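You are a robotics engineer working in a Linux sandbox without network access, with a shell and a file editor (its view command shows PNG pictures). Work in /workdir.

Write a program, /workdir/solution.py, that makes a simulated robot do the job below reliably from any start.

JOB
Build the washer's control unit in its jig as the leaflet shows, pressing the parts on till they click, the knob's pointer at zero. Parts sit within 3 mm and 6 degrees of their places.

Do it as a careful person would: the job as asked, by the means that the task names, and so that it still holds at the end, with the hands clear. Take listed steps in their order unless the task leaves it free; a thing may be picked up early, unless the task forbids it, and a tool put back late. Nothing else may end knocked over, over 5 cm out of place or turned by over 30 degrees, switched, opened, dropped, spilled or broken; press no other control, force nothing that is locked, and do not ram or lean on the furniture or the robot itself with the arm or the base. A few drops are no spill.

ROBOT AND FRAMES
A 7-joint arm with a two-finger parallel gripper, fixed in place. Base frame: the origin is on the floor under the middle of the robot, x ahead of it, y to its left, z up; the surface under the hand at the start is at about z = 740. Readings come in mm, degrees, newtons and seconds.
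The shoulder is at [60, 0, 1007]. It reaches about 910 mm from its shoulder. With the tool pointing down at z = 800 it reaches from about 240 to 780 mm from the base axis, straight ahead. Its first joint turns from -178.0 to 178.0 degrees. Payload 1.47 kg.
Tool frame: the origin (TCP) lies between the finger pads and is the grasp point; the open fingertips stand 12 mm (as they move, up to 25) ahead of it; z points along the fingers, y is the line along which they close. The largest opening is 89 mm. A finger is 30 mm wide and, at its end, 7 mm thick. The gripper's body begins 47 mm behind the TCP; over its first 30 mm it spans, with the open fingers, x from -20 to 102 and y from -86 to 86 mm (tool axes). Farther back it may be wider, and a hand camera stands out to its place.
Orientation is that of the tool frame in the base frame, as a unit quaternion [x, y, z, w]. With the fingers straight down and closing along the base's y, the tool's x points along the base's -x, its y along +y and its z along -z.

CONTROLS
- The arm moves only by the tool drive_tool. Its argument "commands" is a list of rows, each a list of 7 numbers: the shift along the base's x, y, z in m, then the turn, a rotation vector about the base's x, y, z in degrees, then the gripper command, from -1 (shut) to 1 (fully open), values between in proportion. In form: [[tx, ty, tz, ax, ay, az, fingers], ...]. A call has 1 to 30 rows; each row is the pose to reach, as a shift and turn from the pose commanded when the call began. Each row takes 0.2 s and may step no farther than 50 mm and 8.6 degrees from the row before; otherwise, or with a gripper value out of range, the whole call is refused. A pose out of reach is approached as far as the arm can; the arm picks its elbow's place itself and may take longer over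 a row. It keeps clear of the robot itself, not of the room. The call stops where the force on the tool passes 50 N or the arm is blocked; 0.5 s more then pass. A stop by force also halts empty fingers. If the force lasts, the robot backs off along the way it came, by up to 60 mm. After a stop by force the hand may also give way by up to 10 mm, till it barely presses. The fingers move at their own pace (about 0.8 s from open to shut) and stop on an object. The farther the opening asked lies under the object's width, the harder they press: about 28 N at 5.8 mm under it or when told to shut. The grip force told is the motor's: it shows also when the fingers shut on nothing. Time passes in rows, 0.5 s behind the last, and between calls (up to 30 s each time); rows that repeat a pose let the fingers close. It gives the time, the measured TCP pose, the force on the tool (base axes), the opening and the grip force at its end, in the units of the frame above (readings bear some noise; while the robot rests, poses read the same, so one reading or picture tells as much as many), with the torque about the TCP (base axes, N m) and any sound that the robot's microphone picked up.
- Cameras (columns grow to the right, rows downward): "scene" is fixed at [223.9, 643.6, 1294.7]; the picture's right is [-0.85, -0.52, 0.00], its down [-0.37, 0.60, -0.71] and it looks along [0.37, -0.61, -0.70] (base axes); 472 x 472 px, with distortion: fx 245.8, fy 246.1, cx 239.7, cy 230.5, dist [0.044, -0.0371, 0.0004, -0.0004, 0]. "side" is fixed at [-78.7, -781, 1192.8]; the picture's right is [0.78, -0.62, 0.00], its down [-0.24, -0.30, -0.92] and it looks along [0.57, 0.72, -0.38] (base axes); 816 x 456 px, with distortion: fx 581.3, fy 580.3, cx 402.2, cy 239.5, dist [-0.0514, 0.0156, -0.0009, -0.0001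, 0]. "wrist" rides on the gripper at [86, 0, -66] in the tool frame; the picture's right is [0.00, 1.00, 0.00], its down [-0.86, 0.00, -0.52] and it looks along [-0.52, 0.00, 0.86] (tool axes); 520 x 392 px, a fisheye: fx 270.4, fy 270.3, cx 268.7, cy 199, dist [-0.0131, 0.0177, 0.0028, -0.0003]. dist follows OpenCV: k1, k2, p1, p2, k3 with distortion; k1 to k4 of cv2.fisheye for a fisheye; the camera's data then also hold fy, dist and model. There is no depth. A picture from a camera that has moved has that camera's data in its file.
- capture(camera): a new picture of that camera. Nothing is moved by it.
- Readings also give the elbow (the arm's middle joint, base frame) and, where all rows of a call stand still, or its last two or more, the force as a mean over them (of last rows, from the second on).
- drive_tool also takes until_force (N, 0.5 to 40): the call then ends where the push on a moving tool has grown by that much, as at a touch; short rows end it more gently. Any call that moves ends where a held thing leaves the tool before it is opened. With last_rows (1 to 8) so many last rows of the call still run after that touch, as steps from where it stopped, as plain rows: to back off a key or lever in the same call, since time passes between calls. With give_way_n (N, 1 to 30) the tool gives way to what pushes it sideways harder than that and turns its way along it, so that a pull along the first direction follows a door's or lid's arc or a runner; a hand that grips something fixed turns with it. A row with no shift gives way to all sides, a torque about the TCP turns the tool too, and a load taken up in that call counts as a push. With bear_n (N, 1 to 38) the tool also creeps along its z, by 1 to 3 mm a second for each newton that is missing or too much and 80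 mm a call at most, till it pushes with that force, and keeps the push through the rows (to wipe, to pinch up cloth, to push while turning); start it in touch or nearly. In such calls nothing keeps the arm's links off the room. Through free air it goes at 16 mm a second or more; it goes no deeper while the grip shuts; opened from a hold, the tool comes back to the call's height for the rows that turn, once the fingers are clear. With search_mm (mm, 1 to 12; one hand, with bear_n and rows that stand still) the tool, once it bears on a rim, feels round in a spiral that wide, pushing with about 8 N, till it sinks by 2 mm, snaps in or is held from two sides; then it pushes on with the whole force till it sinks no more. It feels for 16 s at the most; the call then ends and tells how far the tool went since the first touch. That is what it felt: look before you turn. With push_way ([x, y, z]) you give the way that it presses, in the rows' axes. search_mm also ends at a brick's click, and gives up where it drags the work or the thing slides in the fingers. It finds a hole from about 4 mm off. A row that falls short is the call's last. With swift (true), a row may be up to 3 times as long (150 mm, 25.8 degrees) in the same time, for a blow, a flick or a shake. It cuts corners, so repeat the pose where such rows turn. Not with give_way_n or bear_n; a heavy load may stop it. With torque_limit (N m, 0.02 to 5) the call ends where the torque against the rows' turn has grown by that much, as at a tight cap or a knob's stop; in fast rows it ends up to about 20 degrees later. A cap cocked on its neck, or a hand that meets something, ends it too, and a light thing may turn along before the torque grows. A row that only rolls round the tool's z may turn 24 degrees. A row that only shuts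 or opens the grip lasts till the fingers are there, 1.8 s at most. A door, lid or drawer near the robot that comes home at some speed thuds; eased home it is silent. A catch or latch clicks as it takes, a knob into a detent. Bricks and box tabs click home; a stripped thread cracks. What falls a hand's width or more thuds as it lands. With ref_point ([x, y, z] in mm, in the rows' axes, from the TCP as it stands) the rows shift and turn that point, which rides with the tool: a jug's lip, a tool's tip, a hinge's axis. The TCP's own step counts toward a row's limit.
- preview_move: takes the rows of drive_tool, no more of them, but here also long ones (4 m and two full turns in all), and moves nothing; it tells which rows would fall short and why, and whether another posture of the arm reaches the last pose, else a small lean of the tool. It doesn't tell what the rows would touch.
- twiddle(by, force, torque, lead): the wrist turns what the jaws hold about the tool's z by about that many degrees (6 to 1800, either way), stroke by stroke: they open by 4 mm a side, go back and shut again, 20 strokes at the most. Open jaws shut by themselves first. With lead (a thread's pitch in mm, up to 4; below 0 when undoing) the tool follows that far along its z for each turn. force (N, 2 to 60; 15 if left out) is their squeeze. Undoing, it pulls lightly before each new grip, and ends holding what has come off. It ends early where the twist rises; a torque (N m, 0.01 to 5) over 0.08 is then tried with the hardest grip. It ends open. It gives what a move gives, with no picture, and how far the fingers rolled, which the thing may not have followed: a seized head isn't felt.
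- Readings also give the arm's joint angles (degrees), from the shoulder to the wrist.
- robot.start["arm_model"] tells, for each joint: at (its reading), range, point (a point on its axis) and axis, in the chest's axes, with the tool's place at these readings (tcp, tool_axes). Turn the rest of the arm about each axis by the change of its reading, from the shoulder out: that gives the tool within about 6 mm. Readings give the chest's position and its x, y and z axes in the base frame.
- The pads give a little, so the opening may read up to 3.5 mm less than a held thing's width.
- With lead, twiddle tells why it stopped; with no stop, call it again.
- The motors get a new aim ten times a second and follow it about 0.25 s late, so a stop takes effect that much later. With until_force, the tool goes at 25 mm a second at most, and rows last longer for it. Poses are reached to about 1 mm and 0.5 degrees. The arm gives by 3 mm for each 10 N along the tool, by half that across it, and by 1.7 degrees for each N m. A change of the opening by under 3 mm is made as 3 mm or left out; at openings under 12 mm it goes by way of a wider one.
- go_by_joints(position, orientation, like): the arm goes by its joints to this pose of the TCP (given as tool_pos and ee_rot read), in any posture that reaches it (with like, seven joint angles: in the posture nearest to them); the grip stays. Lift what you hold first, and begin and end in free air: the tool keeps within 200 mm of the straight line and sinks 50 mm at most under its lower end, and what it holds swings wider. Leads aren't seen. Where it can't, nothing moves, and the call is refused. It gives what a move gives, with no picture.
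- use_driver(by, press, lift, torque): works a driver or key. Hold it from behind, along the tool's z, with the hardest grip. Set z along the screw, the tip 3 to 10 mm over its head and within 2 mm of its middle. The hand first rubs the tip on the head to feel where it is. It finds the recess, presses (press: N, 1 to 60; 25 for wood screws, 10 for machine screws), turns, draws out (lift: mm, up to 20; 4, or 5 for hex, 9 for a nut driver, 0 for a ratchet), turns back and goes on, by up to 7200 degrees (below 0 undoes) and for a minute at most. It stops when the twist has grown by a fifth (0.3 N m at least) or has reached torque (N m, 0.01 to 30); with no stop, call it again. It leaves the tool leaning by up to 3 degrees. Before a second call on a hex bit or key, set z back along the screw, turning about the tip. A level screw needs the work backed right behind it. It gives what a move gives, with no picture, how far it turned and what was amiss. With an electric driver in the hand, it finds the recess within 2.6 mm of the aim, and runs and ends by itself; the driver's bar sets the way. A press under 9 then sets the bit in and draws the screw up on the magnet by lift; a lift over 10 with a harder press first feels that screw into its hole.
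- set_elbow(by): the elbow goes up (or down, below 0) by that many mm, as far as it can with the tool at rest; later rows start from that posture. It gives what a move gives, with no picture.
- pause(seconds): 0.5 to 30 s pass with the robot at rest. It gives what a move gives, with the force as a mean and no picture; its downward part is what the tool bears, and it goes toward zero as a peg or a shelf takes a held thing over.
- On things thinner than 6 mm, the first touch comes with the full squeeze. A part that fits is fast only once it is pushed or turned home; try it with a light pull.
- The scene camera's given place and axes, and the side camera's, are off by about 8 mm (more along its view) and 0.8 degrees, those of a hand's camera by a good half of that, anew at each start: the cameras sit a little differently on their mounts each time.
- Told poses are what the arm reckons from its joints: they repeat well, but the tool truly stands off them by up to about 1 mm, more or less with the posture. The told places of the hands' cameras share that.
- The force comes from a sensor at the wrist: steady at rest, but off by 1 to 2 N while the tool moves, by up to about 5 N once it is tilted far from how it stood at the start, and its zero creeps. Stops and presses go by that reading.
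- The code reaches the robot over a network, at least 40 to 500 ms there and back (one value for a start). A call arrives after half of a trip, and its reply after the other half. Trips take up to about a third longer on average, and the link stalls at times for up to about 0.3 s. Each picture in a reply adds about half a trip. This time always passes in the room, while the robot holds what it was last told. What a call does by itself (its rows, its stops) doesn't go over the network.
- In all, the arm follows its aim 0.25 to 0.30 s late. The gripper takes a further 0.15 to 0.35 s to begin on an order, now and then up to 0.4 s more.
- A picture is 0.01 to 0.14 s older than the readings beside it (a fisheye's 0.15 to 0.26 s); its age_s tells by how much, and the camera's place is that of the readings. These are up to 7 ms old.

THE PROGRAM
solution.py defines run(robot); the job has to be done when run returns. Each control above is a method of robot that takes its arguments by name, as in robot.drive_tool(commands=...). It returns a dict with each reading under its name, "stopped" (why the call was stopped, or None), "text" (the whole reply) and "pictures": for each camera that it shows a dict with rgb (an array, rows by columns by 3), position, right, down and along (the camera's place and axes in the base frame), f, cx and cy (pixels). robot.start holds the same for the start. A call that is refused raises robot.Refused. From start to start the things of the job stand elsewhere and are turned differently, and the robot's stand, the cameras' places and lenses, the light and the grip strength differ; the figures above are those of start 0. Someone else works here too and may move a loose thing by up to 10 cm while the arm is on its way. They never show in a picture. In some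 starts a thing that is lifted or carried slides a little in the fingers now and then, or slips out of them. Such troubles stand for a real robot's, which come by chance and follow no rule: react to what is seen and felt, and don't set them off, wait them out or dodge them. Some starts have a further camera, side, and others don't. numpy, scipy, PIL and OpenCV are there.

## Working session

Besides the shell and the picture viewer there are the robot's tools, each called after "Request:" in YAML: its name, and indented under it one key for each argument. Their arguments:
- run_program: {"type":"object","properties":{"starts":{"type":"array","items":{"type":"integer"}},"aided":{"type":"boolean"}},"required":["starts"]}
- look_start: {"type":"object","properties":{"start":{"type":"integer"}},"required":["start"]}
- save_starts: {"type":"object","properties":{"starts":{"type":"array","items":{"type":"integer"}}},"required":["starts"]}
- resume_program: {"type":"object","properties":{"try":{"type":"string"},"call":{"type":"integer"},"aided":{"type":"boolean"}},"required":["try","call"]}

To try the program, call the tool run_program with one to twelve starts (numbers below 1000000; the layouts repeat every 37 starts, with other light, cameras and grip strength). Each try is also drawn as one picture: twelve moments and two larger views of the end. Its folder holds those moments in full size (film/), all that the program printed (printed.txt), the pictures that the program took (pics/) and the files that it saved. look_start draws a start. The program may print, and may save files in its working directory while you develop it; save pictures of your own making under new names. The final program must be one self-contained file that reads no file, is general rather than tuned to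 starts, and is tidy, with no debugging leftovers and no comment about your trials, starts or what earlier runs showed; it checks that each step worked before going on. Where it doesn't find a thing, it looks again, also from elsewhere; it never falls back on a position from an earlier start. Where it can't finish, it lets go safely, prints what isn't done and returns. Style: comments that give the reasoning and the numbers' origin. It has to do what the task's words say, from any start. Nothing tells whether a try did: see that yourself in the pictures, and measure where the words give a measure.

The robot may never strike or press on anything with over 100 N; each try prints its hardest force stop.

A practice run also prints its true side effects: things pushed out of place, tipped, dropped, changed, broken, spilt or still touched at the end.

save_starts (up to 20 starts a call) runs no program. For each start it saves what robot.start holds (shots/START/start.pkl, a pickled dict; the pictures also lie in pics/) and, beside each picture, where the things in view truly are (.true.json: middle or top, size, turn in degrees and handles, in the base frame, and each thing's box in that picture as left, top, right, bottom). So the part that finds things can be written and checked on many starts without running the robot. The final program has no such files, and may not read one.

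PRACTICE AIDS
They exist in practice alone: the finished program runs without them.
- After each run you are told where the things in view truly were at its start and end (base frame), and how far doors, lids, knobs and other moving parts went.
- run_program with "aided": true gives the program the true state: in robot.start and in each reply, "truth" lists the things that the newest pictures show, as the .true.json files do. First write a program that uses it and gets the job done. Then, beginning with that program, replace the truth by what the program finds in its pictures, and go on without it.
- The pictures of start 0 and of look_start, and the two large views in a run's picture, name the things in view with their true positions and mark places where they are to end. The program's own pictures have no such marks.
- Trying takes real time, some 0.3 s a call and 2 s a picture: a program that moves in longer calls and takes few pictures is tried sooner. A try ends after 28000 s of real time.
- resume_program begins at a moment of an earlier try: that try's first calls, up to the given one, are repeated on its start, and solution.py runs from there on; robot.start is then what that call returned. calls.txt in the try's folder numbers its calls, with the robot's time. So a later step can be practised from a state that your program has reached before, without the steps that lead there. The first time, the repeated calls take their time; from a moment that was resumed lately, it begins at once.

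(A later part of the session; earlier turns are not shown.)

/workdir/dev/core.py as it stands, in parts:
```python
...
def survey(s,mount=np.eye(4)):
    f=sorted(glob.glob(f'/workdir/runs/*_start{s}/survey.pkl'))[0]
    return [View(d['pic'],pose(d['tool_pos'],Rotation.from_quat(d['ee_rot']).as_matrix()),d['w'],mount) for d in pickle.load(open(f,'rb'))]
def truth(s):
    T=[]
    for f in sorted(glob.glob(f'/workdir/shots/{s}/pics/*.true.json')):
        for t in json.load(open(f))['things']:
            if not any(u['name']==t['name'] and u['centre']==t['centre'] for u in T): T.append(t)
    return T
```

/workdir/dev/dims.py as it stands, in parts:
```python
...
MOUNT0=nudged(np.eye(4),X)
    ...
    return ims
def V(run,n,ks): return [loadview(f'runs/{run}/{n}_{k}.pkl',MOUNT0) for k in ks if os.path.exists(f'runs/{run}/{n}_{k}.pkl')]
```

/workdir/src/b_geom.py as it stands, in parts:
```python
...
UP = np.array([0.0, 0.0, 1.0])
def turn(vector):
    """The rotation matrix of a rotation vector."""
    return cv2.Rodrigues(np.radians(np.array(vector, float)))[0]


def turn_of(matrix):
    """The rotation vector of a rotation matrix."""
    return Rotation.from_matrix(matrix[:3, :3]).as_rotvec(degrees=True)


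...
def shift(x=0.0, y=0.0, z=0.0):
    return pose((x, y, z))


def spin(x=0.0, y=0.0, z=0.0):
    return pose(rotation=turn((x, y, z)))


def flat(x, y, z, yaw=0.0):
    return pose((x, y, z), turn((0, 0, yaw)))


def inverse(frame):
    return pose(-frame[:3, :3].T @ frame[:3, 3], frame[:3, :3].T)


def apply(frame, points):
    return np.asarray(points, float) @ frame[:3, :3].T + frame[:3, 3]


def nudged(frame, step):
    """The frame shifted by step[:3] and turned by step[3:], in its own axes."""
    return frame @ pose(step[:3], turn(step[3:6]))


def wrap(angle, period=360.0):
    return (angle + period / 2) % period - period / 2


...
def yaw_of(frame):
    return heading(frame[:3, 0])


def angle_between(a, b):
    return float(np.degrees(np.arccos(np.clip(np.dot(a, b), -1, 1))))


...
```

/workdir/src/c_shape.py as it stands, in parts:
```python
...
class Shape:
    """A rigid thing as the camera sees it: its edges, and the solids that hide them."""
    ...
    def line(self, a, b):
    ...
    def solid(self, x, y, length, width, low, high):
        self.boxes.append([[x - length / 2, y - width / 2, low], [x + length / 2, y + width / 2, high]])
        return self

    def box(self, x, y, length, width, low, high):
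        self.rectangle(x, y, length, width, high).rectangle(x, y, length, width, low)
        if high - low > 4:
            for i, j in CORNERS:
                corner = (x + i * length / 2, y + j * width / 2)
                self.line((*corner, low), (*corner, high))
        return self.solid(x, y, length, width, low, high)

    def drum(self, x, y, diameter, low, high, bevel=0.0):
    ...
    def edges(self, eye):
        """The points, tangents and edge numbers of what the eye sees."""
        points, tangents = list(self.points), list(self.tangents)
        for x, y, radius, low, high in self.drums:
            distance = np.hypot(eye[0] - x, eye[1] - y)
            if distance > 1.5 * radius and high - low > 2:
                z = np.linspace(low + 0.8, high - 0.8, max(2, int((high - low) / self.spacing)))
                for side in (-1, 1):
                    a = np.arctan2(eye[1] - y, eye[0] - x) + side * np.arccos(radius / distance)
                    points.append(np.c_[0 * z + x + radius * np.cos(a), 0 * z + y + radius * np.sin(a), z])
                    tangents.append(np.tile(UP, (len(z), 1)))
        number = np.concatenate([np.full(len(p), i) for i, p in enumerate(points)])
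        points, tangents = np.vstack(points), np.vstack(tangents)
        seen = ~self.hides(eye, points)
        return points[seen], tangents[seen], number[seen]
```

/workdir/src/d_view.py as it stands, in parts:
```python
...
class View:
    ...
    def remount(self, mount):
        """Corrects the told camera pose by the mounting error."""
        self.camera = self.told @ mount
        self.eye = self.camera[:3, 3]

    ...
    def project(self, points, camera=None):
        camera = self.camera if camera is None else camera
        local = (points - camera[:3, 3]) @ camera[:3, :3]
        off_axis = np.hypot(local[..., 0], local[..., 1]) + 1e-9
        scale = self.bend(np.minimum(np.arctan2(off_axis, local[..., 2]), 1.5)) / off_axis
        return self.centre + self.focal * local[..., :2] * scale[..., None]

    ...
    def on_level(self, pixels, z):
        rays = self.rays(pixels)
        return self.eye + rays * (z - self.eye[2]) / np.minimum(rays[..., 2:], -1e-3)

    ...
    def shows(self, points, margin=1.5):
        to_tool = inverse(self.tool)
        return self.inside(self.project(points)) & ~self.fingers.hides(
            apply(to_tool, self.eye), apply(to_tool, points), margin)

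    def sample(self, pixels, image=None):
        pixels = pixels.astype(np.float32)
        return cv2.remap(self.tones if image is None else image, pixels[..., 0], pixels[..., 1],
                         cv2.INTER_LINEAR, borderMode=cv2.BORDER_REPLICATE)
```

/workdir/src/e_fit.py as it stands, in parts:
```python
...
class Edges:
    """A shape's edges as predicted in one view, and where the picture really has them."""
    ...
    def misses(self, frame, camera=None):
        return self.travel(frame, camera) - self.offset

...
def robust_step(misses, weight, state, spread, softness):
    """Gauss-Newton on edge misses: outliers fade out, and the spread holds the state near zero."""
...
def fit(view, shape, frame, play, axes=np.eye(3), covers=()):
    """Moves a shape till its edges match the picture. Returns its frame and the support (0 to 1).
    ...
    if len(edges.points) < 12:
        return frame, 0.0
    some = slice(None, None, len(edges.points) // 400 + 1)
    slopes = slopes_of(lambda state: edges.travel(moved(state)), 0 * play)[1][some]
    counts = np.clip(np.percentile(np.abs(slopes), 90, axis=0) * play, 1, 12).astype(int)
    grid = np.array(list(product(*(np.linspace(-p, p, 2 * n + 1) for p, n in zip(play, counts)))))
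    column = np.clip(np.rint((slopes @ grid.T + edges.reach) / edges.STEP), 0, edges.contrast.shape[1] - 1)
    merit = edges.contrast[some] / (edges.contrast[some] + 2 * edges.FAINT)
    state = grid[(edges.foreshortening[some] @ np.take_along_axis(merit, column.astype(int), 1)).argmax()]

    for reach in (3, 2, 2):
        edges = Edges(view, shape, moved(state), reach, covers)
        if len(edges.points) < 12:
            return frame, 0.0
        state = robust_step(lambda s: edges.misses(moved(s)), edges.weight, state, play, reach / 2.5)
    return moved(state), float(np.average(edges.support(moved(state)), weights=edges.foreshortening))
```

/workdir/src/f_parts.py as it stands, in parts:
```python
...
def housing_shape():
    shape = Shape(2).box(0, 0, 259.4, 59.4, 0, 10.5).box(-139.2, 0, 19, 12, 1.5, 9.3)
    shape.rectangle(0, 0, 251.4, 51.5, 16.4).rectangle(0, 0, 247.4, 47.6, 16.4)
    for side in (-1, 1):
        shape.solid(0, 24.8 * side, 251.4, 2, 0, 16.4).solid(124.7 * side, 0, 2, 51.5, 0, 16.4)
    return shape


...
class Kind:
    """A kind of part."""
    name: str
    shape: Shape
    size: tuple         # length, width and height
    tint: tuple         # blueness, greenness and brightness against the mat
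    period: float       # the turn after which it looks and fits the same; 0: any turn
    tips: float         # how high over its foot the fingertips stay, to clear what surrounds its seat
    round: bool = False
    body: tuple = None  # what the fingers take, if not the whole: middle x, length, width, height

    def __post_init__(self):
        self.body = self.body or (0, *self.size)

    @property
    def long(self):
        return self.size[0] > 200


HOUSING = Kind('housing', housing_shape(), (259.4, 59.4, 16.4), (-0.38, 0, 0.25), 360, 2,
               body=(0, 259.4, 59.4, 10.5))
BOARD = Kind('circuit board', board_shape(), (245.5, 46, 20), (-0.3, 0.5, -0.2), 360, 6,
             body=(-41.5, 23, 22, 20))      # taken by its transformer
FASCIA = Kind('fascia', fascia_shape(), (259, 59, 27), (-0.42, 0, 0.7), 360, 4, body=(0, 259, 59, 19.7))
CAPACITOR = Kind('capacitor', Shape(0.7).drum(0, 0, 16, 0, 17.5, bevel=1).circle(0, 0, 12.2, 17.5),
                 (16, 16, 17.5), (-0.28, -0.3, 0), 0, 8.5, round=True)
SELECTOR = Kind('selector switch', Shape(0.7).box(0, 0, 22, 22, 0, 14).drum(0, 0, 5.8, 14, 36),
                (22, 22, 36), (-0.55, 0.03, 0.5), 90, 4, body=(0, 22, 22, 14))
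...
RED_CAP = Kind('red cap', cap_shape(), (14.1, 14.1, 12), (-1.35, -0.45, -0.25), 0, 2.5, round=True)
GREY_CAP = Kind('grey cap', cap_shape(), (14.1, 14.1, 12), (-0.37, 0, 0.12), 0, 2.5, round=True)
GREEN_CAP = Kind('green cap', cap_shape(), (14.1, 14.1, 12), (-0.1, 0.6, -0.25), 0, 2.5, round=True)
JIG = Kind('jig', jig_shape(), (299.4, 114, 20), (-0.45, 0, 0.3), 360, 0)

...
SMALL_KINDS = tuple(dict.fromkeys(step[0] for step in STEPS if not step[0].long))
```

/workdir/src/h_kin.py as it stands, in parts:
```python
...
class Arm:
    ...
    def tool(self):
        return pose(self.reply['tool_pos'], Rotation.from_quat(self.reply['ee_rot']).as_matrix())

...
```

```bash
cd /workdir/dev && sed -i "s#f'runs/{run}#f'/workdir/runs/{run}#g" dims.py && cat > t_fit.py <<'EOF'
from dims import *
T=truth(0)
def t_of(name,i=0): return [t for t in T if t['name']==name][i]
print(T[4])
rng=np.random.default_rng(0)
for n,kind,t in (('bez',BEZEL,t_of('display bezel')),('buz',BUZZER,t_of('buzzer')),('cap',CAPACITOR,t_of('purple capacitor')),('disp',DISPLAY,t_of('display module')),('grey',GREY_CAP,t_of('grey button cap',0)),('knob',KNOB,t_of('programme knob')),('red',RED_CAP,t_of('red button cap')),('rel1',RELAY,t_of('relay',0)),('rel2',RELAY,t_of('relay',1)),('ring',RING,t_of('dial ring'))):
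    out=[]
    for v in V('005_start0',n,range(3)):
        yaw=t.get('turn',t.get('yaw'))
        if isinstance(yaw,list): yaw=yaw[-1]
        f0=flat(*t['centre'][:2],740,yaw)
        t0=time.time()
        f,q=fit(v,kind.shape,f0@flat(*rng.uniform(-2,2,2),0,rng.uniform(-6,6)),(4,4,0,0,0,10 if kind.period else 0))
        out.append(f'{(f-f0)[:2,3]} {wrap(yaw_of(f)-yaw) if kind.period else 0:.1f} q={q:.2f} {time.time()-t0:.2f}s')
    print(n,*out,sep=' | ')
for n,kind,f0 in (('jig',JIG,flat(455.6,40.15,740,-89.9)),('hou',HOUSING,flat(370.5,373.15,740,-80.93)),('brd',BOARD,flat(633.5,288,740,-89.48)),('fas',FASCIA,flat(520.65,348.7,740,-77.57))):
    out=[]
    for v in V('006_start0',n,range(11)):
        f,q=fit(v,kind.shape,f0@flat(*rng.uniform(-4,4,2),0,rng.uniform(-2,2)),(6,6,0,0,0,3))
        g,q2=fit(v,kind.shape,f0@spin(z=180),(6,6,0,0,0,3))
        d=inverse(f0)@f; out.append([*d[:2,3],yaw_of(d),q,q2])
    print(n); print(np.array(out).T)
EOF
python3 t_fit.py
```

```text
{'name': 'display module', 'centre': [331.0, -402.0, 748.0], 'size': [44.0, 22.0, 17.0], 'yaw': 121.0, 'tilt': 0, 'foot_top_z': [740.0, 757.0], 'box': [336, 161, 345, 170]}
bez | [ 1.15 -0.48] -0.2 q=0.81 0.02s | [ 0.52 -0.74] -0.4 q=0.78 0.03s | [ 1.24 -0.33] -0.2 q=0.74 0.02s
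buz | [ 0.14 -0.5 ] 0.0 q=0.73 0.00s | [ 1.13 -0.63] 0.0 q=0.70 0.01s | [ 0.6 -0.6] 0.0 q=0.75 0.00s
cap | [-0.39 -0.67] 0.0 q=0.85 0.01s | [ 0.16 -0.63] 0.0 q=0.83 0.01s | [ 0.17 -0.23] 0.0 q=0.85 0.01s
disp | [ 0.31 -1.15] 0.2 q=0.90 0.02s | [ 0.13 -0.73] -0.2 q=0.83 0.02s | [ 0.55 -0.53] -0.1 q=0.87 0.02s
grey | [ 0.79 -0.2 ] 0.0 q=0.85 0.00s | [1.22 0.01] 0.0 q=0.71 0.00s | [0.8  0.58] 0.0 q=0.73 0.00s
knob | [ 0.48 -0.77] 0.2 q=0.99 0.01s | [ 1.03 -0.99] -2.2 q=0.92 0.01s | [ 0.68 -0.36] 1.6 q=0.93 0.01s
red | [0.1  0.21] 0.0 q=0.80 0.00s | [1.19 0.63] 0.0 q=0.84 0.00s | [0.86 0.89] 0.0 q=0.89 0.00s
rel1 | [-0.23 -0.07] 0.6 q=0.96 0.01s | [-0.12 -0.58] 0.5 q=0.91 0.01s | [-0.26 -0.13] 0.4 q=0.92 0.01s
rel2 | [1.16 0.41] 0.0 q=0.96 0.01s | [1.03 0.03] 0.6 q=0.91 0.01s | [1.01 0.34] -0.2 q=0.94 0.01s
ring | [ 1.21 -0.37] 0.0 q=0.96 0.01s | [ 1.16 -0.21] 0.0 q=0.82 0.01s | [ 1.08 -0.17] 0.0 q=0.77 0.01s
jig
[[ 0.28 -0.46 -0.02  0.52 -0.02  0.32 -0.47 -0.31  0.12 -0.08 -0.44]
 [-0.27 -0.1   0.13  0.14  0.51  0.31 -0.09  0.58 -0.11  0.07  0.01]
 [ 0.03  0.01  0.06  0.11  0.06  0.06  0.03 -0.16 -0.06 -0.03 -0.01]
 [ 0.8   0.84  0.83  0.81  0.8   0.74  0.76  0.71  0.78  0.79  0.73]
 [ 0.7   0.65  0.71  0.77  0.75  0.63  0.68  0.68  0.6   0.63  0.64]]
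hou
[[ 0.13 -0.39  0.05 -0.3   0.05 -0.06 -0.28 -0.98 -0.47 -4.08  0.22]
 [-0.11  0.04 -0.23 -0.45  0.19 -0.09 -0.21 -0.03 -0.15 -0.14  0.1 ]
 [ 0.01  0.06 -0.04 -0.24  0.    0.04  0.07 -0.13  0.19  0.08 -0.02]
 [ 0.77  0.73  0.77  0.7   0.76  0.77  0.78  0.58  0.67  0.7   0.66]
 [ 0.76  0.74  0.78  0.73  0.77  0.76  0.75  0.6   0.64  0.68  0.64]]
brd
[[ 0.24  0.14  0.36  0.51  0.09 -0.23 -0.1   0.05  0.17  0.11  0.22]
 [-0.31  0.02  0.01 -0.17  0.27 -0.   -0.21 -0.01 -0.    0.11 -0.01]
 [ 0.01 -0.    0.    0.02  0.    0.09  0.12 -0.16  0.    0.   -0.03]
 [ 0.8   0.85  0.81  0.84  0.83  0.83  0.81  0.76  0.88  0.88  0.88]
 [ 0.59  0.6   0.63  0.48  0.58  0.61  0.55  0.49  0.66  0.66  0.62]]
fas
[[ 0.29  0.31  0.95  0.24 -0.29  0.06 -0.07  0.15  0.55 -0.28 -0.01]
 [-0.06 -0.11 -0.08  0.28  0.31 -0.16 -0.42 -0.11  0.09  0.21  0.31]
 [ 0.03 -0.02 -0.    0.2   0.1   0.06  0.05 -0.01 -0.   -0.02  0.01]
 [ 0.82  0.78  0.76  0.7   0.81  0.81  0.93  0.95  0.88  0.78  0.75]
 [ 0.54  0.59  0.58  0.51  0.67  0.66  0.67  0.53  0.66  0.64  0.59]]
```

```bash
cd /workdir && python3 - <<'EOF'
s=open('src/e_fit.py').read()
s=s.replace('''    state = grid[(edges.foreshortening[some] @ np.take_along_axis(merit, column.astype(int), 1)).argmax()]
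''','''    merit = np.average(np.take_along_axis(merit, column.astype(int), 1), 0, edges.foreshortening[some])
    # The slight pull to the middle settles the directions that no edge tells about.
    state = grid[(merit - 0.01 * np.abs(grid / play).sum(1)).argmax()]
''')
open('src/e_fit.py','w').write(s)
s=open('src/f_parts.py').read()
s=s.replace('''    for side in (-1, 1):
        shape.solid(0, 24.8 * side, 251.4, 2, 0, 16.4).solid(124.7 * side, 0, 2, 51.5, 0, 16.4)
''','''    for side in (-1, 1):
        shape.solid(0, 24.8 * side, 251.4, 2, 0, 16.4).solid(124.7 * side, 0, 2, 51.5, 0, 16.4)
        for x in (37, 43, 109, 115):        # the edges of the ribs that bear the board
            shape.line((x * side, -23, 6), (x * side, 23, 6))
''')
s=s.replace("shape = Shape(2).box(0, 0, 259.4, 59.4, 0, 10.5).box(","shape = Shape(2).box(0, 0, 259.4, 59.4, 0, 10.5, hollow=True).box(")
s=s.replace('''    body: tuple = None  # what the fingers take, if not the whole: middle x, length, width, height
''','''    body: tuple = None  # what the fingers take, if not the whole: middle x, length, width, height
    mark: tuple = None  # for long things, a point and its tint, which tell one end from the other
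''')
s=s.replace("body=(0, 259.4, 59.4, 10.5))","body=(0, 259.4, 59.4, 10.5), mark=((-141, 0, 9), (-0.37, 0, -0.5)))")
s=s.replace("body=(-41.5, 23, 22, 20))      # taken by its transformer","body=(-41.5, 23, 22, 20), mark=((-41.5, 7, 20), (-1.6, 0.4, 0.1)))    # its transformer")
s=s.replace("360, 4, body=(0, 259, 59, 19.7))","360, 4,\n              body=(0, 259, 59, 19.7), mark=((-74, 0, 19), (-0.35, 0, -0.5)))")
s=s.replace("(-0.45, 0, 0.3), 360, 0)","(-0.45, 0, 0.3), 360, 0,\n           mark=((42, -49.7, 8), (-1.6, 0.4, 0.2)))")
open('src/f_parts.py','w').write(s)
s=open('src/c_shape.py').read()
s=s.replace("def box(self, x, y, length, width, low, high):","def box(self, x, y, length, width, low, high, hollow=False):")
s=s.replace('''        return self.solid(x, y, length, width, low, high)
''','''        if not hollow:
            return self.solid(x, y, length, width, low, high)
        for side in (-1, 1):
            self.solid(x, y + side * (width / 2 - 2), length, 4, low, high)
            self.solid(x + side * (length / 2 - 2), y, 4, width, low, high)
        return self
''')
open('src/c_shape.py','w').write(s)
EOF
cat > src/g_bench.py <<'EOF'


# ---------------------------------------------------------------- what lies on the bench

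def foreign(tints):
    """Which tints, taken against the mat, are not the mat's.

    Grey differs from the blue by 0.37; shadows darken the mat by up to 0.5.
    """
    return (np.hypot(tints[..., 0], 1.5 * tints[..., 1]) > 0.17) | (np.abs(tints[..., 2]) > 0.6)


def misfit(tints, tint):
    """How unlike a tint others are; about 1 for the same paint. Strong colours vary more."""
    spread = 0.07 + 0.2 * np.abs(np.hypot(tint[0] + 0.4, tint[1]))
    return np.linalg.norm((tints - tint) / (spread, spread, 0.3), axis=-1)


@dataclass(eq=False)
class Thing:
    kind: Kind
    frame: np.ndarray
    belief: float = 1.0

    @property
    def middle(self):
        return apply(self.frame, (0, 0, self.kind.body[3] / 2))

    @property
    def upright(self):
        return self.frame[2, 2] > 0.9


class Plan:
    """The bench from above, pieced together from the nearest picture of each cell."""

    CELL = 4.0

    def __init__(self, views, middle, half, z):
        steps = np.arange(-half, half, self.CELL)
        self.cells = np.stack(np.broadcast_arrays(middle[0] + steps, middle[1] + steps[:, None], z), -1)
        self.tints = np.zeros(self.cells.shape, np.float32)
        nearest = np.full(self.cells.shape[:2], 700.0)
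        for view in views:
            distance = np.linalg.norm(self.cells - view.eye, axis=-1)
            better = distance < nearest
            better[better] = view.shows(self.cells[better], 4)
            self.tints[better] = view.sample(view.project(self.cells), view.tints)[better]
            nearest[better] = distance[better]
        self.known = nearest < 700
        self.mat = np.float32(self.known * np.where(foreign(self.tints), -1, 1))

    def alike(self, tint):
        return np.float32(np.maximum(np.exp(-0.25 * misfit(self.tints, tint) ** 2), 0.3) * (self.mat < 0) - (self.mat > 0))

    def match(self, patches, period):
        """The flat frame at which the patches (map, x, y, length, width) have the best mean, and that mean."""
        steps = np.arange(-72, 73) * self.CELL
        offsets = np.stack(np.meshgrid(steps, steps), -1)
        best = (-1.0, None)
        for yaw in range(0, period, 3):
            local = offsets @ turn((0, 0, yaw))[:2, :2]
            kernels = {}
            for values, x, y, length, width in patches:
                inside = np.all(np.abs(local - (x, y)) <= (length / 2, width / 2), axis=-1)
                kernels.setdefault(id(values), [values, 0])[1] += inside / inside.sum() / len(patches)
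            score = sum(cv2.filter2D(values, -1, kernel, borderType=cv2.BORDER_CONSTANT)
                        for values, kernel in kernels.values())
            if score.max() > best[0]:
                best = (float(score.max()), flat(*self.cells.reshape(-1, 3)[score.argmax()], yaw))
        return best[1], best[0]

    def outline(self):
        """The mat's outline: the hull of its largest piece."""
        _, labels, stats, _ = cv2.connectedComponentsWithStats(
            cv2.erode(np.uint8(self.mat > 0), np.ones((3, 3))))
        return cv2.convexHull(np.float32(self.cells[labels == 1 + stats[1:, 4].argmax()][:, :2]))


class Bench:
    """What is known of the bench: its height, the jig, the leaflet and the loose parts."""

    def __init__(self, level):
        self.level = level
        self.mat = self.edge = self.jig = self.leaflet = None
        self.things = []

    def learn_mat(self, views):
        """The mat is the bluest large area; green and purple things are left out first."""
        tints = np.vstack([view.tints[:240:4, ::4].reshape(-1, 3) for view in views])
        tints = tints[np.abs(tints[:, 1]) < 0.1]
        self.mat = np.median(tints[tints[:, 0] > np.percentile(tints[:, 0], 80)], 0)
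        for _ in range(3):
            self.mat = np.median(tints[np.linalg.norm((tints - self.mat)[:, :2], axis=1) < 0.12], 0)

    def balance(self, view):
        """Takes a picture's tints against the mat in it: the exposure changes from one to the next."""
        same = np.linalg.norm((view.tints - self.mat)[..., :2], axis=-1) < 0.12
        view.tints = view.tints - np.float32(np.median(view.tints[same], 0) if same.sum() > 2000 else self.mat)
        return view

    def on_mat(self, point, margin=0.0):
        return cv2.pointPolygonTest(self.edge, (float(point[0]), float(point[1])), True) >= margin

    def find_long(self, kind, plan, views):
        """A long thing: a strip of its paint with mat all round, borne out by its edges."""
        length, width, _ = kind.size
        inner = (plan.alike(kind.tint), 0, 0, length - 8, width - 8)
        patches = [inner] * 4
        for side in (-1, 1):
            patches += [(plan.mat, 0, side * (width / 2 + 14), length, 12),
                        (plan.mat, side * (length / 2 + 20), 0, 24, width)]
        frame, score = plan.match(patches, 180)
        frame[2, 3] = self.level
        point, tint = kind.mark
        ends = [frame, frame @ spin(z=180)]
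        frame = min(ends, key=lambda end: self.mark_misfit(apply(end, point), tint, views))
        shown = lambda view: view.shows(apply(frame, np.vstack(kind.shape.points)[::9])).mean()
        view = max(views, key=lambda view: shown(view) - np.linalg.norm(view.eye - frame[:3, 3]) / 1000)
        frame, support = fit(view, kind.shape, frame, (12, 10, 0, 0, 0, 4), frame[:3, :3])
        return Thing(kind, frame, score), support

    @staticmethod
    def mark_misfit(point, tint, views):
        """How unlike the tint the best spot within 8 mm of the point is, in the nearest picture of it."""
        around = point + np.array([(x, y, 0) for x, y in product(range(-8, 9, 2), repeat=2)])
        views = [view for view in views if view.shows(around).all()]
        if not views:
            return 3.0
        view = min(views, key=lambda view: np.linalg.norm(view.eye - point))
        return np.percentile(misfit(view.sample(view.project(around)[None], view.tints)[0], tint), 5)

    def find_leaflet(self, plan):
        """The leaflet's foot: 420 mm of paper with mat in front of it and at both ends."""
        paper = -plan.mat
        frame, score = plan.match([(paper, -105, 16, 210, 24), (paper, 105, 16, 210, 24), (plan.mat, 0, -16, 420, 24),
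                                   (plan.mat, -238, 6, 32, 24), (plan.mat, 238, 6, 32, 24)], 360)
        frame[2, 3] = self.level
        return frame, score

    def spots(self, view):
        """The patches of a picture that are as large as a small part and have mat all round."""
        _, labels, stats, _ = cv2.connectedComponentsWithStats(np.uint8(foreign(view.tints)))
        for label in np.flatnonzero((stats[:, 4] > 25) & (stats[:, 4] < 15000)):
            mask = labels == label
            points = view.on_level(np.argwhere(mask)[:, ::-1], self.level + 8)
            middle = points.mean(0)
            if (5 < np.linalg.norm(points - middle, axis=1).max() < 55 and self.on_mat(middle, -10)
                    and np.linalg.norm(middle - view.eye) < 520 and view.shows(points[::3], 4).all()):
                yield middle, mask

    def recognise(self, view, mask):
        """The kind and pose that explain a spot best, by its paint, its outline and its edges."""
        depth = cv2.distanceTransform(np.uint8(mask), cv2.DIST_L2, 3)
        tint = view.tints[depth >= min(2.5, 0.6 * depth.max())].mean(0)
        filled = cv2.fillConvexPoly(np.zeros(mask.shape, np.uint8), cv2.convexHull(cv2.findNonZero(np.uint8(mask))), 1)
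        centre = np.argwhere(mask)[:, ::-1].mean(0)
        span = np.sqrt(filled.sum()) / view.focal[0] * np.linalg.norm(view.on_level(centre, self.level) - view.eye)
        found = []
        for kind in SMALL_KINDS:
            unlike = misfit(tint, kind.tint)
            if unlike > 3.5 or not 0.55 < span / np.sqrt(kind.size[0] * kind.size[1]) < 1.8:
                continue
            for rest, period in rests(kind):
                height = apply(rest, (0, 0, kind.body[3] / 2))[2]
                for yaw in np.arange(0, period or 1, 30):
                    frame = flat(*view.on_level(centre, self.level + height)[:2], self.level, yaw) @ rest
                    frame, support = fit(view, kind.shape, frame, (4, 4, 0, 0, 0, 16 if period else 0))
                    belief = support * self.overlap(view, kind, frame, filled) * np.exp(-0.04 * unlike ** 2)
                    found.append(Thing(kind, frame, belief))
        return max(found, key=lambda thing: thing.belief, default=None)

    @staticmethod
    def overlap(view, kind, frame, filled):
        """The share that the hull of a shape's picture and a filled spot have in common."""
        hull = cv2.convexHull(np.int32(16 * view.project(apply(frame, np.vstack(kind.shape.points)))))
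        own = cv2.fillConvexPoly(np.zeros_like(filled), hull, 1, shift=4)
        return (own & filled).sum() / (own | filled).sum()


def rests(kind):
    """The ways in which a part can lie: its frame over a spot of the bench, and the period of its yaw."""
    ways = [(np.eye(4), kind.period)]
    if kind is SELECTOR:
        ways.append((shift(-kind.body[3] / 2, 0, kind.body[1] / 2) @ spin(y=90), 360))
    return ways
EOF
cd dev && cat > t_bench.py <<'EOF'
from core import *
NAME={HOUSING:'unit housing',BOARD:'circuit board',FASCIA:'fascia',CAPACITOR:'purple capacitor',RED_CAP:'red button cap',GREY_CAP:'grey button cap'}
for s in map(int,sys.argv[1:]):
    t0=time.time(); vs=survey(s); T=truth(s); b=Bench(740); b.learn_mat(vs); [b.balance(v) for v in vs]
    plan=Plan(vs,(60,0),960,748); b.edge=plan.outline(); o=[]
    for k in (JIG,HOUSING,BOARD,FASCIA):
        th,q=b.find_long(k,plan,vs)
        if k is JIG: jig=th.frame; o.append(f'jig {jig[:2,3]} {yaw_of(jig):.1f} s={th.belief:.2f} q={q:.2f}'); continue
        t=[t for t in T if t['name']==NAME[k]][0]; d=inverse(flat(*t['centre'],t['yaw']))@th.frame
        o.append(f'{k.name[:5]} {d[:2,3].round()} {yaw_of(d):.0f} s={th.belief:.2f} q={q:.2f}')
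    f,sc=b.find_leaflet(plan); d=inverse(jig)@f; o.append(f'leaf {d[:2,3].round()} {yaw_of(d):.0f} s={sc:.2f}')
    t1=time.time(); bad=[]; good=[]
    for v in vs:
        for m,mask in b.spots(v):
            th=b.recognise(v,mask)
            t=min(T,key=lambda t:np.hypot(*(m[:2]-t['centre'][:2]))); near=np.hypot(*(m[:2]-t['centre'][:2]))<25
            if th is None: bad.append(('none',t['name'] if near else m.round())); continue
            ok=(NAME.get(th.kind,th.kind.name)==t['name']) if near else th.kind in (GREY_CAP,GREEN_CAP)
            if ok and near and th.kind.period and th.kind is not SELECTOR and abs(wrap(yaw_of(th.frame)-t['yaw'],th.kind.period))>12: bad.append(('yaw',th.kind.name,round(th.belief,2),int(np.linalg.norm(m-v.eye))))
            if ok and th.kind is SELECTOR and th.upright: ok=False
            if ok: good.append(th.belief)
            else: bad.append((th.kind.name,round(th.belief,2),t['name'] if near else m.round(),int(np.linalg.norm(m-v.eye))))
    print(s,*o,sep=' | '); print('   ',len(good),np.percentile(good,[0,10,50]),bad,f'{t1-t0:.1f}s {time.time()-t1:.1f}s')
EOF
python3 t_bench.py 0 1 2 3 4 5 6 7 8
```

```text
0 | jig [455.34  36.03] -89.8 s=0.79 q=0.56 | housi [11.  2.] 0 s=0.92 q=0.71 | circu [4. 0.] 1 s=0.79 q=0.71 | fasci [5. 4.] 1 s=0.94 q=0.69 | leaf [ 33. 229.] -0 s=1.00
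    28 [0.49 0.59 0.65] [] 7.1s 3.0s
1 | jig [556.89 142.28] -90.1 s=0.89 q=0.53 | housi [15. -0.] 0 s=0.89 q=0.60 | circu [-4. -5.] 0 s=0.76 q=0.68 | fasci [-3.  4.] -0 s=0.73 q=0.67 | leaf [ 22. 239.] -3 s=1.00
    36 [0.46 0.53 0.61] [] 6.9s 4.1s
2 | jig [359.91 491.26] -44.9 s=0.89 q=0.72 | housi [ 9. -2.] 1 s=0.86 q=0.52 | circu [-2. -6.] 0 s=0.73 q=0.73 | fasci [-7. -6.] -0 s=0.88 q=0.70 | leaf [ 20. 230.] 3 s=0.97
    30 [0.5  0.55 0.64] [] 7.0s 3.6s
3 | jig [560.18 144.7 ] -89.9 s=0.87 q=0.77 | housi [3. 2.] 0 s=0.89 q=0.63 | circu [-9. -0.] 0 s=0.76 q=0.82 | fasci [-8.  1.] 1 s=0.86 q=0.70 | leaf [  9. 216.] 3 s=1.00
    32 [0.46 0.56 0.63] [('none', 'relay')] 6.6s 2.7s
4 | jig [433.31 424.18] -45.2 s=0.91 q=0.62 | housi [5. 4.] 0 s=0.89 q=0.51 | circu [-6. -2.] 0 s=0.77 q=0.75 | fasci [-1. -3.] 0 s=0.88 q=0.72 | leaf [-30. 236.] 0 s=0.99
    34 [0.39 0.49 0.58] [('display bezel', np.float64(0.47), 'display module', 442), ('grey cap', np.float64(0.45), 'purple capacitor', 294), ('none', 'relay')] 6.4s 4.1s
5 | jig [404.48 395.03] -44.9 s=0.90 q=0.56 | housi [17. -2.] 0 s=0.79 q=0.55 | circu [-10.   7.] -0 s=0.76 q=0.65 | fasci [ 1. -9.] 0 s=0.87 q=0.53 | leaf [ 53. 252.] -0 s=0.99
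    28 [0.44 0.51 0.6 ] [('programme knob', np.float64(0.69), array([714., 242., 748.]), 446), ('none', 'relay')] 6.4s 3.8s
6 | jig [400.44 390.6 ] -45.2 s=0.90 q=0.57 | housi [4. 0.] -1 s=0.89 q=0.63 | circu [6. 1.] 0 s=0.77 q=0.74 | fasci [ 4. -4.] 0 s=0.91 q=0.66 | leaf [ -2. 244.] 0 s=1.00
    29 [0.48 0.56 0.64] [] 6.5s 3.2s
7 | jig [358.05 355.17] -45.2 s=0.88 q=0.79 | housi [ 6. -6.] -1 s=0.77 q=0.67 | circu [-4. -6.] -0 s=0.75 q=0.84 | fasci [-1. -6.] -0 s=0.80 q=0.80 | leaf [  8. 259.] 0 s=1.00
    34 [0.53 0.55 0.64] [('yaw', 'programme knob', np.float64(0.82), 393), ('none', 'relay')] 6.3s 3.3s
8 | jig [458.68  91.72] -90.1 s=0.74 q=0.80 | housi [ 6. -1.] -0 s=0.90 q=0.64 | circu [2. 3.] -0 s=0.77 q=0.83 | fasci [2. 3.] 1 s=0.86 q=0.68 | leaf [ 79. 261.] 3 s=1.00
    31 [0.45 0.55 0.62] [('yaw', 'programme knob', np.float64(0.74), 470)] 6.3s 3.0s
```

```bash
cd /workdir
cat >> src/e_fit.py <<'EOF'


def fit_mount(views, shape, frame):
    """The camera's mounting error, and the flat pose of a shape, from views of it from several sides.

    Returns both and the support.
    """
    frames = []
    for view in views:
        rough = fit(view, shape, frame, (16, 16, 0, 0, 0, 3))[0]
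        frames.append(fit(view, shape, rough, (4, 4, 12, 0, 0, 0))[0])
    state = np.zeros(9)
    spread = np.array([6, 6, 6, 0.6, 0.6, 0.6, 10, 10, 2])    # the task's figures, and the survey's error
    mount = lambda s: nudged(np.eye(4), s[:6])
    placed = lambda s: nudged(frame, (s[6], s[7], 0, 0, 0, s[8]))
    for reach, softness in ((3, 30), (4, 2), (3, 1.2), (2, 0.8), (2, 0.8)):
        edges = [Edges(view, shape, where, reach) for view, where in zip(views, frames)]
        edges = [e for e in edges if len(e.points)]
        state = robust_step(lambda s: np.concatenate([e.misses(placed(s), e.view.told @ mount(s)) for e in edges]),
                            np.concatenate([e.weight for e in edges]), state, spread, softness)
        frames = [placed(state)] * len(views)
        for view in views:
            view.remount(mount(state))
    return mount(state), placed(state), float(np.concatenate([e.support(placed(state)) for e in edges]).mean())
EOF
cd dev && python3 - <<'EOF'
from dims import *
print(X)
rng=np.random.default_rng(1)
for ks in (range(11),(0,1,2,3),(0,1,2,3,7,8),(0,2,9,10)):
  for trial in range(2):
    vs=V('006_start0','jig',ks); E=nudged(np.eye(4),np.r_[rng.normal(0,4,3),rng.normal(0,.4,3)])
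    for v in vs: v.told=v.told@MOUNT0@inverse(E); v.remount(np.eye(4))
    t0=time.time(); m,f,q=fit_mount(vs,JIG.shape,flat(455.6+rng.normal(0,4),40.15+rng.normal(0,4),740,-89.9+rng.normal(0,.5)))
    d=inverse(E)@m; print(d[:3,3],turn_of(d),f[:2,3],round(yaw_of(f),2),round(q,2),round(time.time()-t0,1))
for v in V('006_start0','jig',range(11)): print(v.tool[:3,3],round(yaw_of(v.tool)),round(angle_between(v.tool[:3,2],-UP)))
EOF
```

```text
[-3.58  1.38  6.1   0.43  0.07  0.14]
[0.17 0.68 0.09] [ 0.16 -0.09  0.05] [455.51  40.17] -89.96 0.76 1.4
[0.17 0.68 0.09] [ 0.16 -0.09  0.05] [455.51  40.17] -89.96 0.76 1.2
[4.65 3.66 1.88] [0.22 0.   0.06] [450.79  43.5 ] -89.94 0.81 0.4
[-0.87  4.79  2.58] [0.21 0.04 0.08] [456.23  44.85] -89.94 0.82 0.5
[0.03 0.7  0.16] [ 0.21 -0.03  0.03] [455.5   40.11] -89.93 0.78 0.6
[0.08 0.7  0.16] [ 0.2  -0.04  0.02] [455.5   40.11] -89.93 0.78 0.7
[0.11 0.58 0.09] [ 0.12 -0.07  0.04] [455.54  40.24] -89.96 0.78 0.5
[0.15 0.58 0.09] [ 0.12 -0.08  0.03] [455.53  40.24] -89.96 0.78 0.4
[455.8 -15.  800. ] -90 0
[456.2  72.1 800.3] -90 0
[455.5 157.7 799.7] -90 0
[456.4 245.4 799.8] -90 0
[417.  177.2 800.4] 10 0
[416.7  48.4 799.4] 10 0
[416.5 -82.  800.6] 10 0
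[ 454.7 -135.4  799.5] 90 0
[456.2 -47.1 799.7] 90 0
[456.   37.5 800.7] 90 0
[457.  125.3 799.8] 90 0
```

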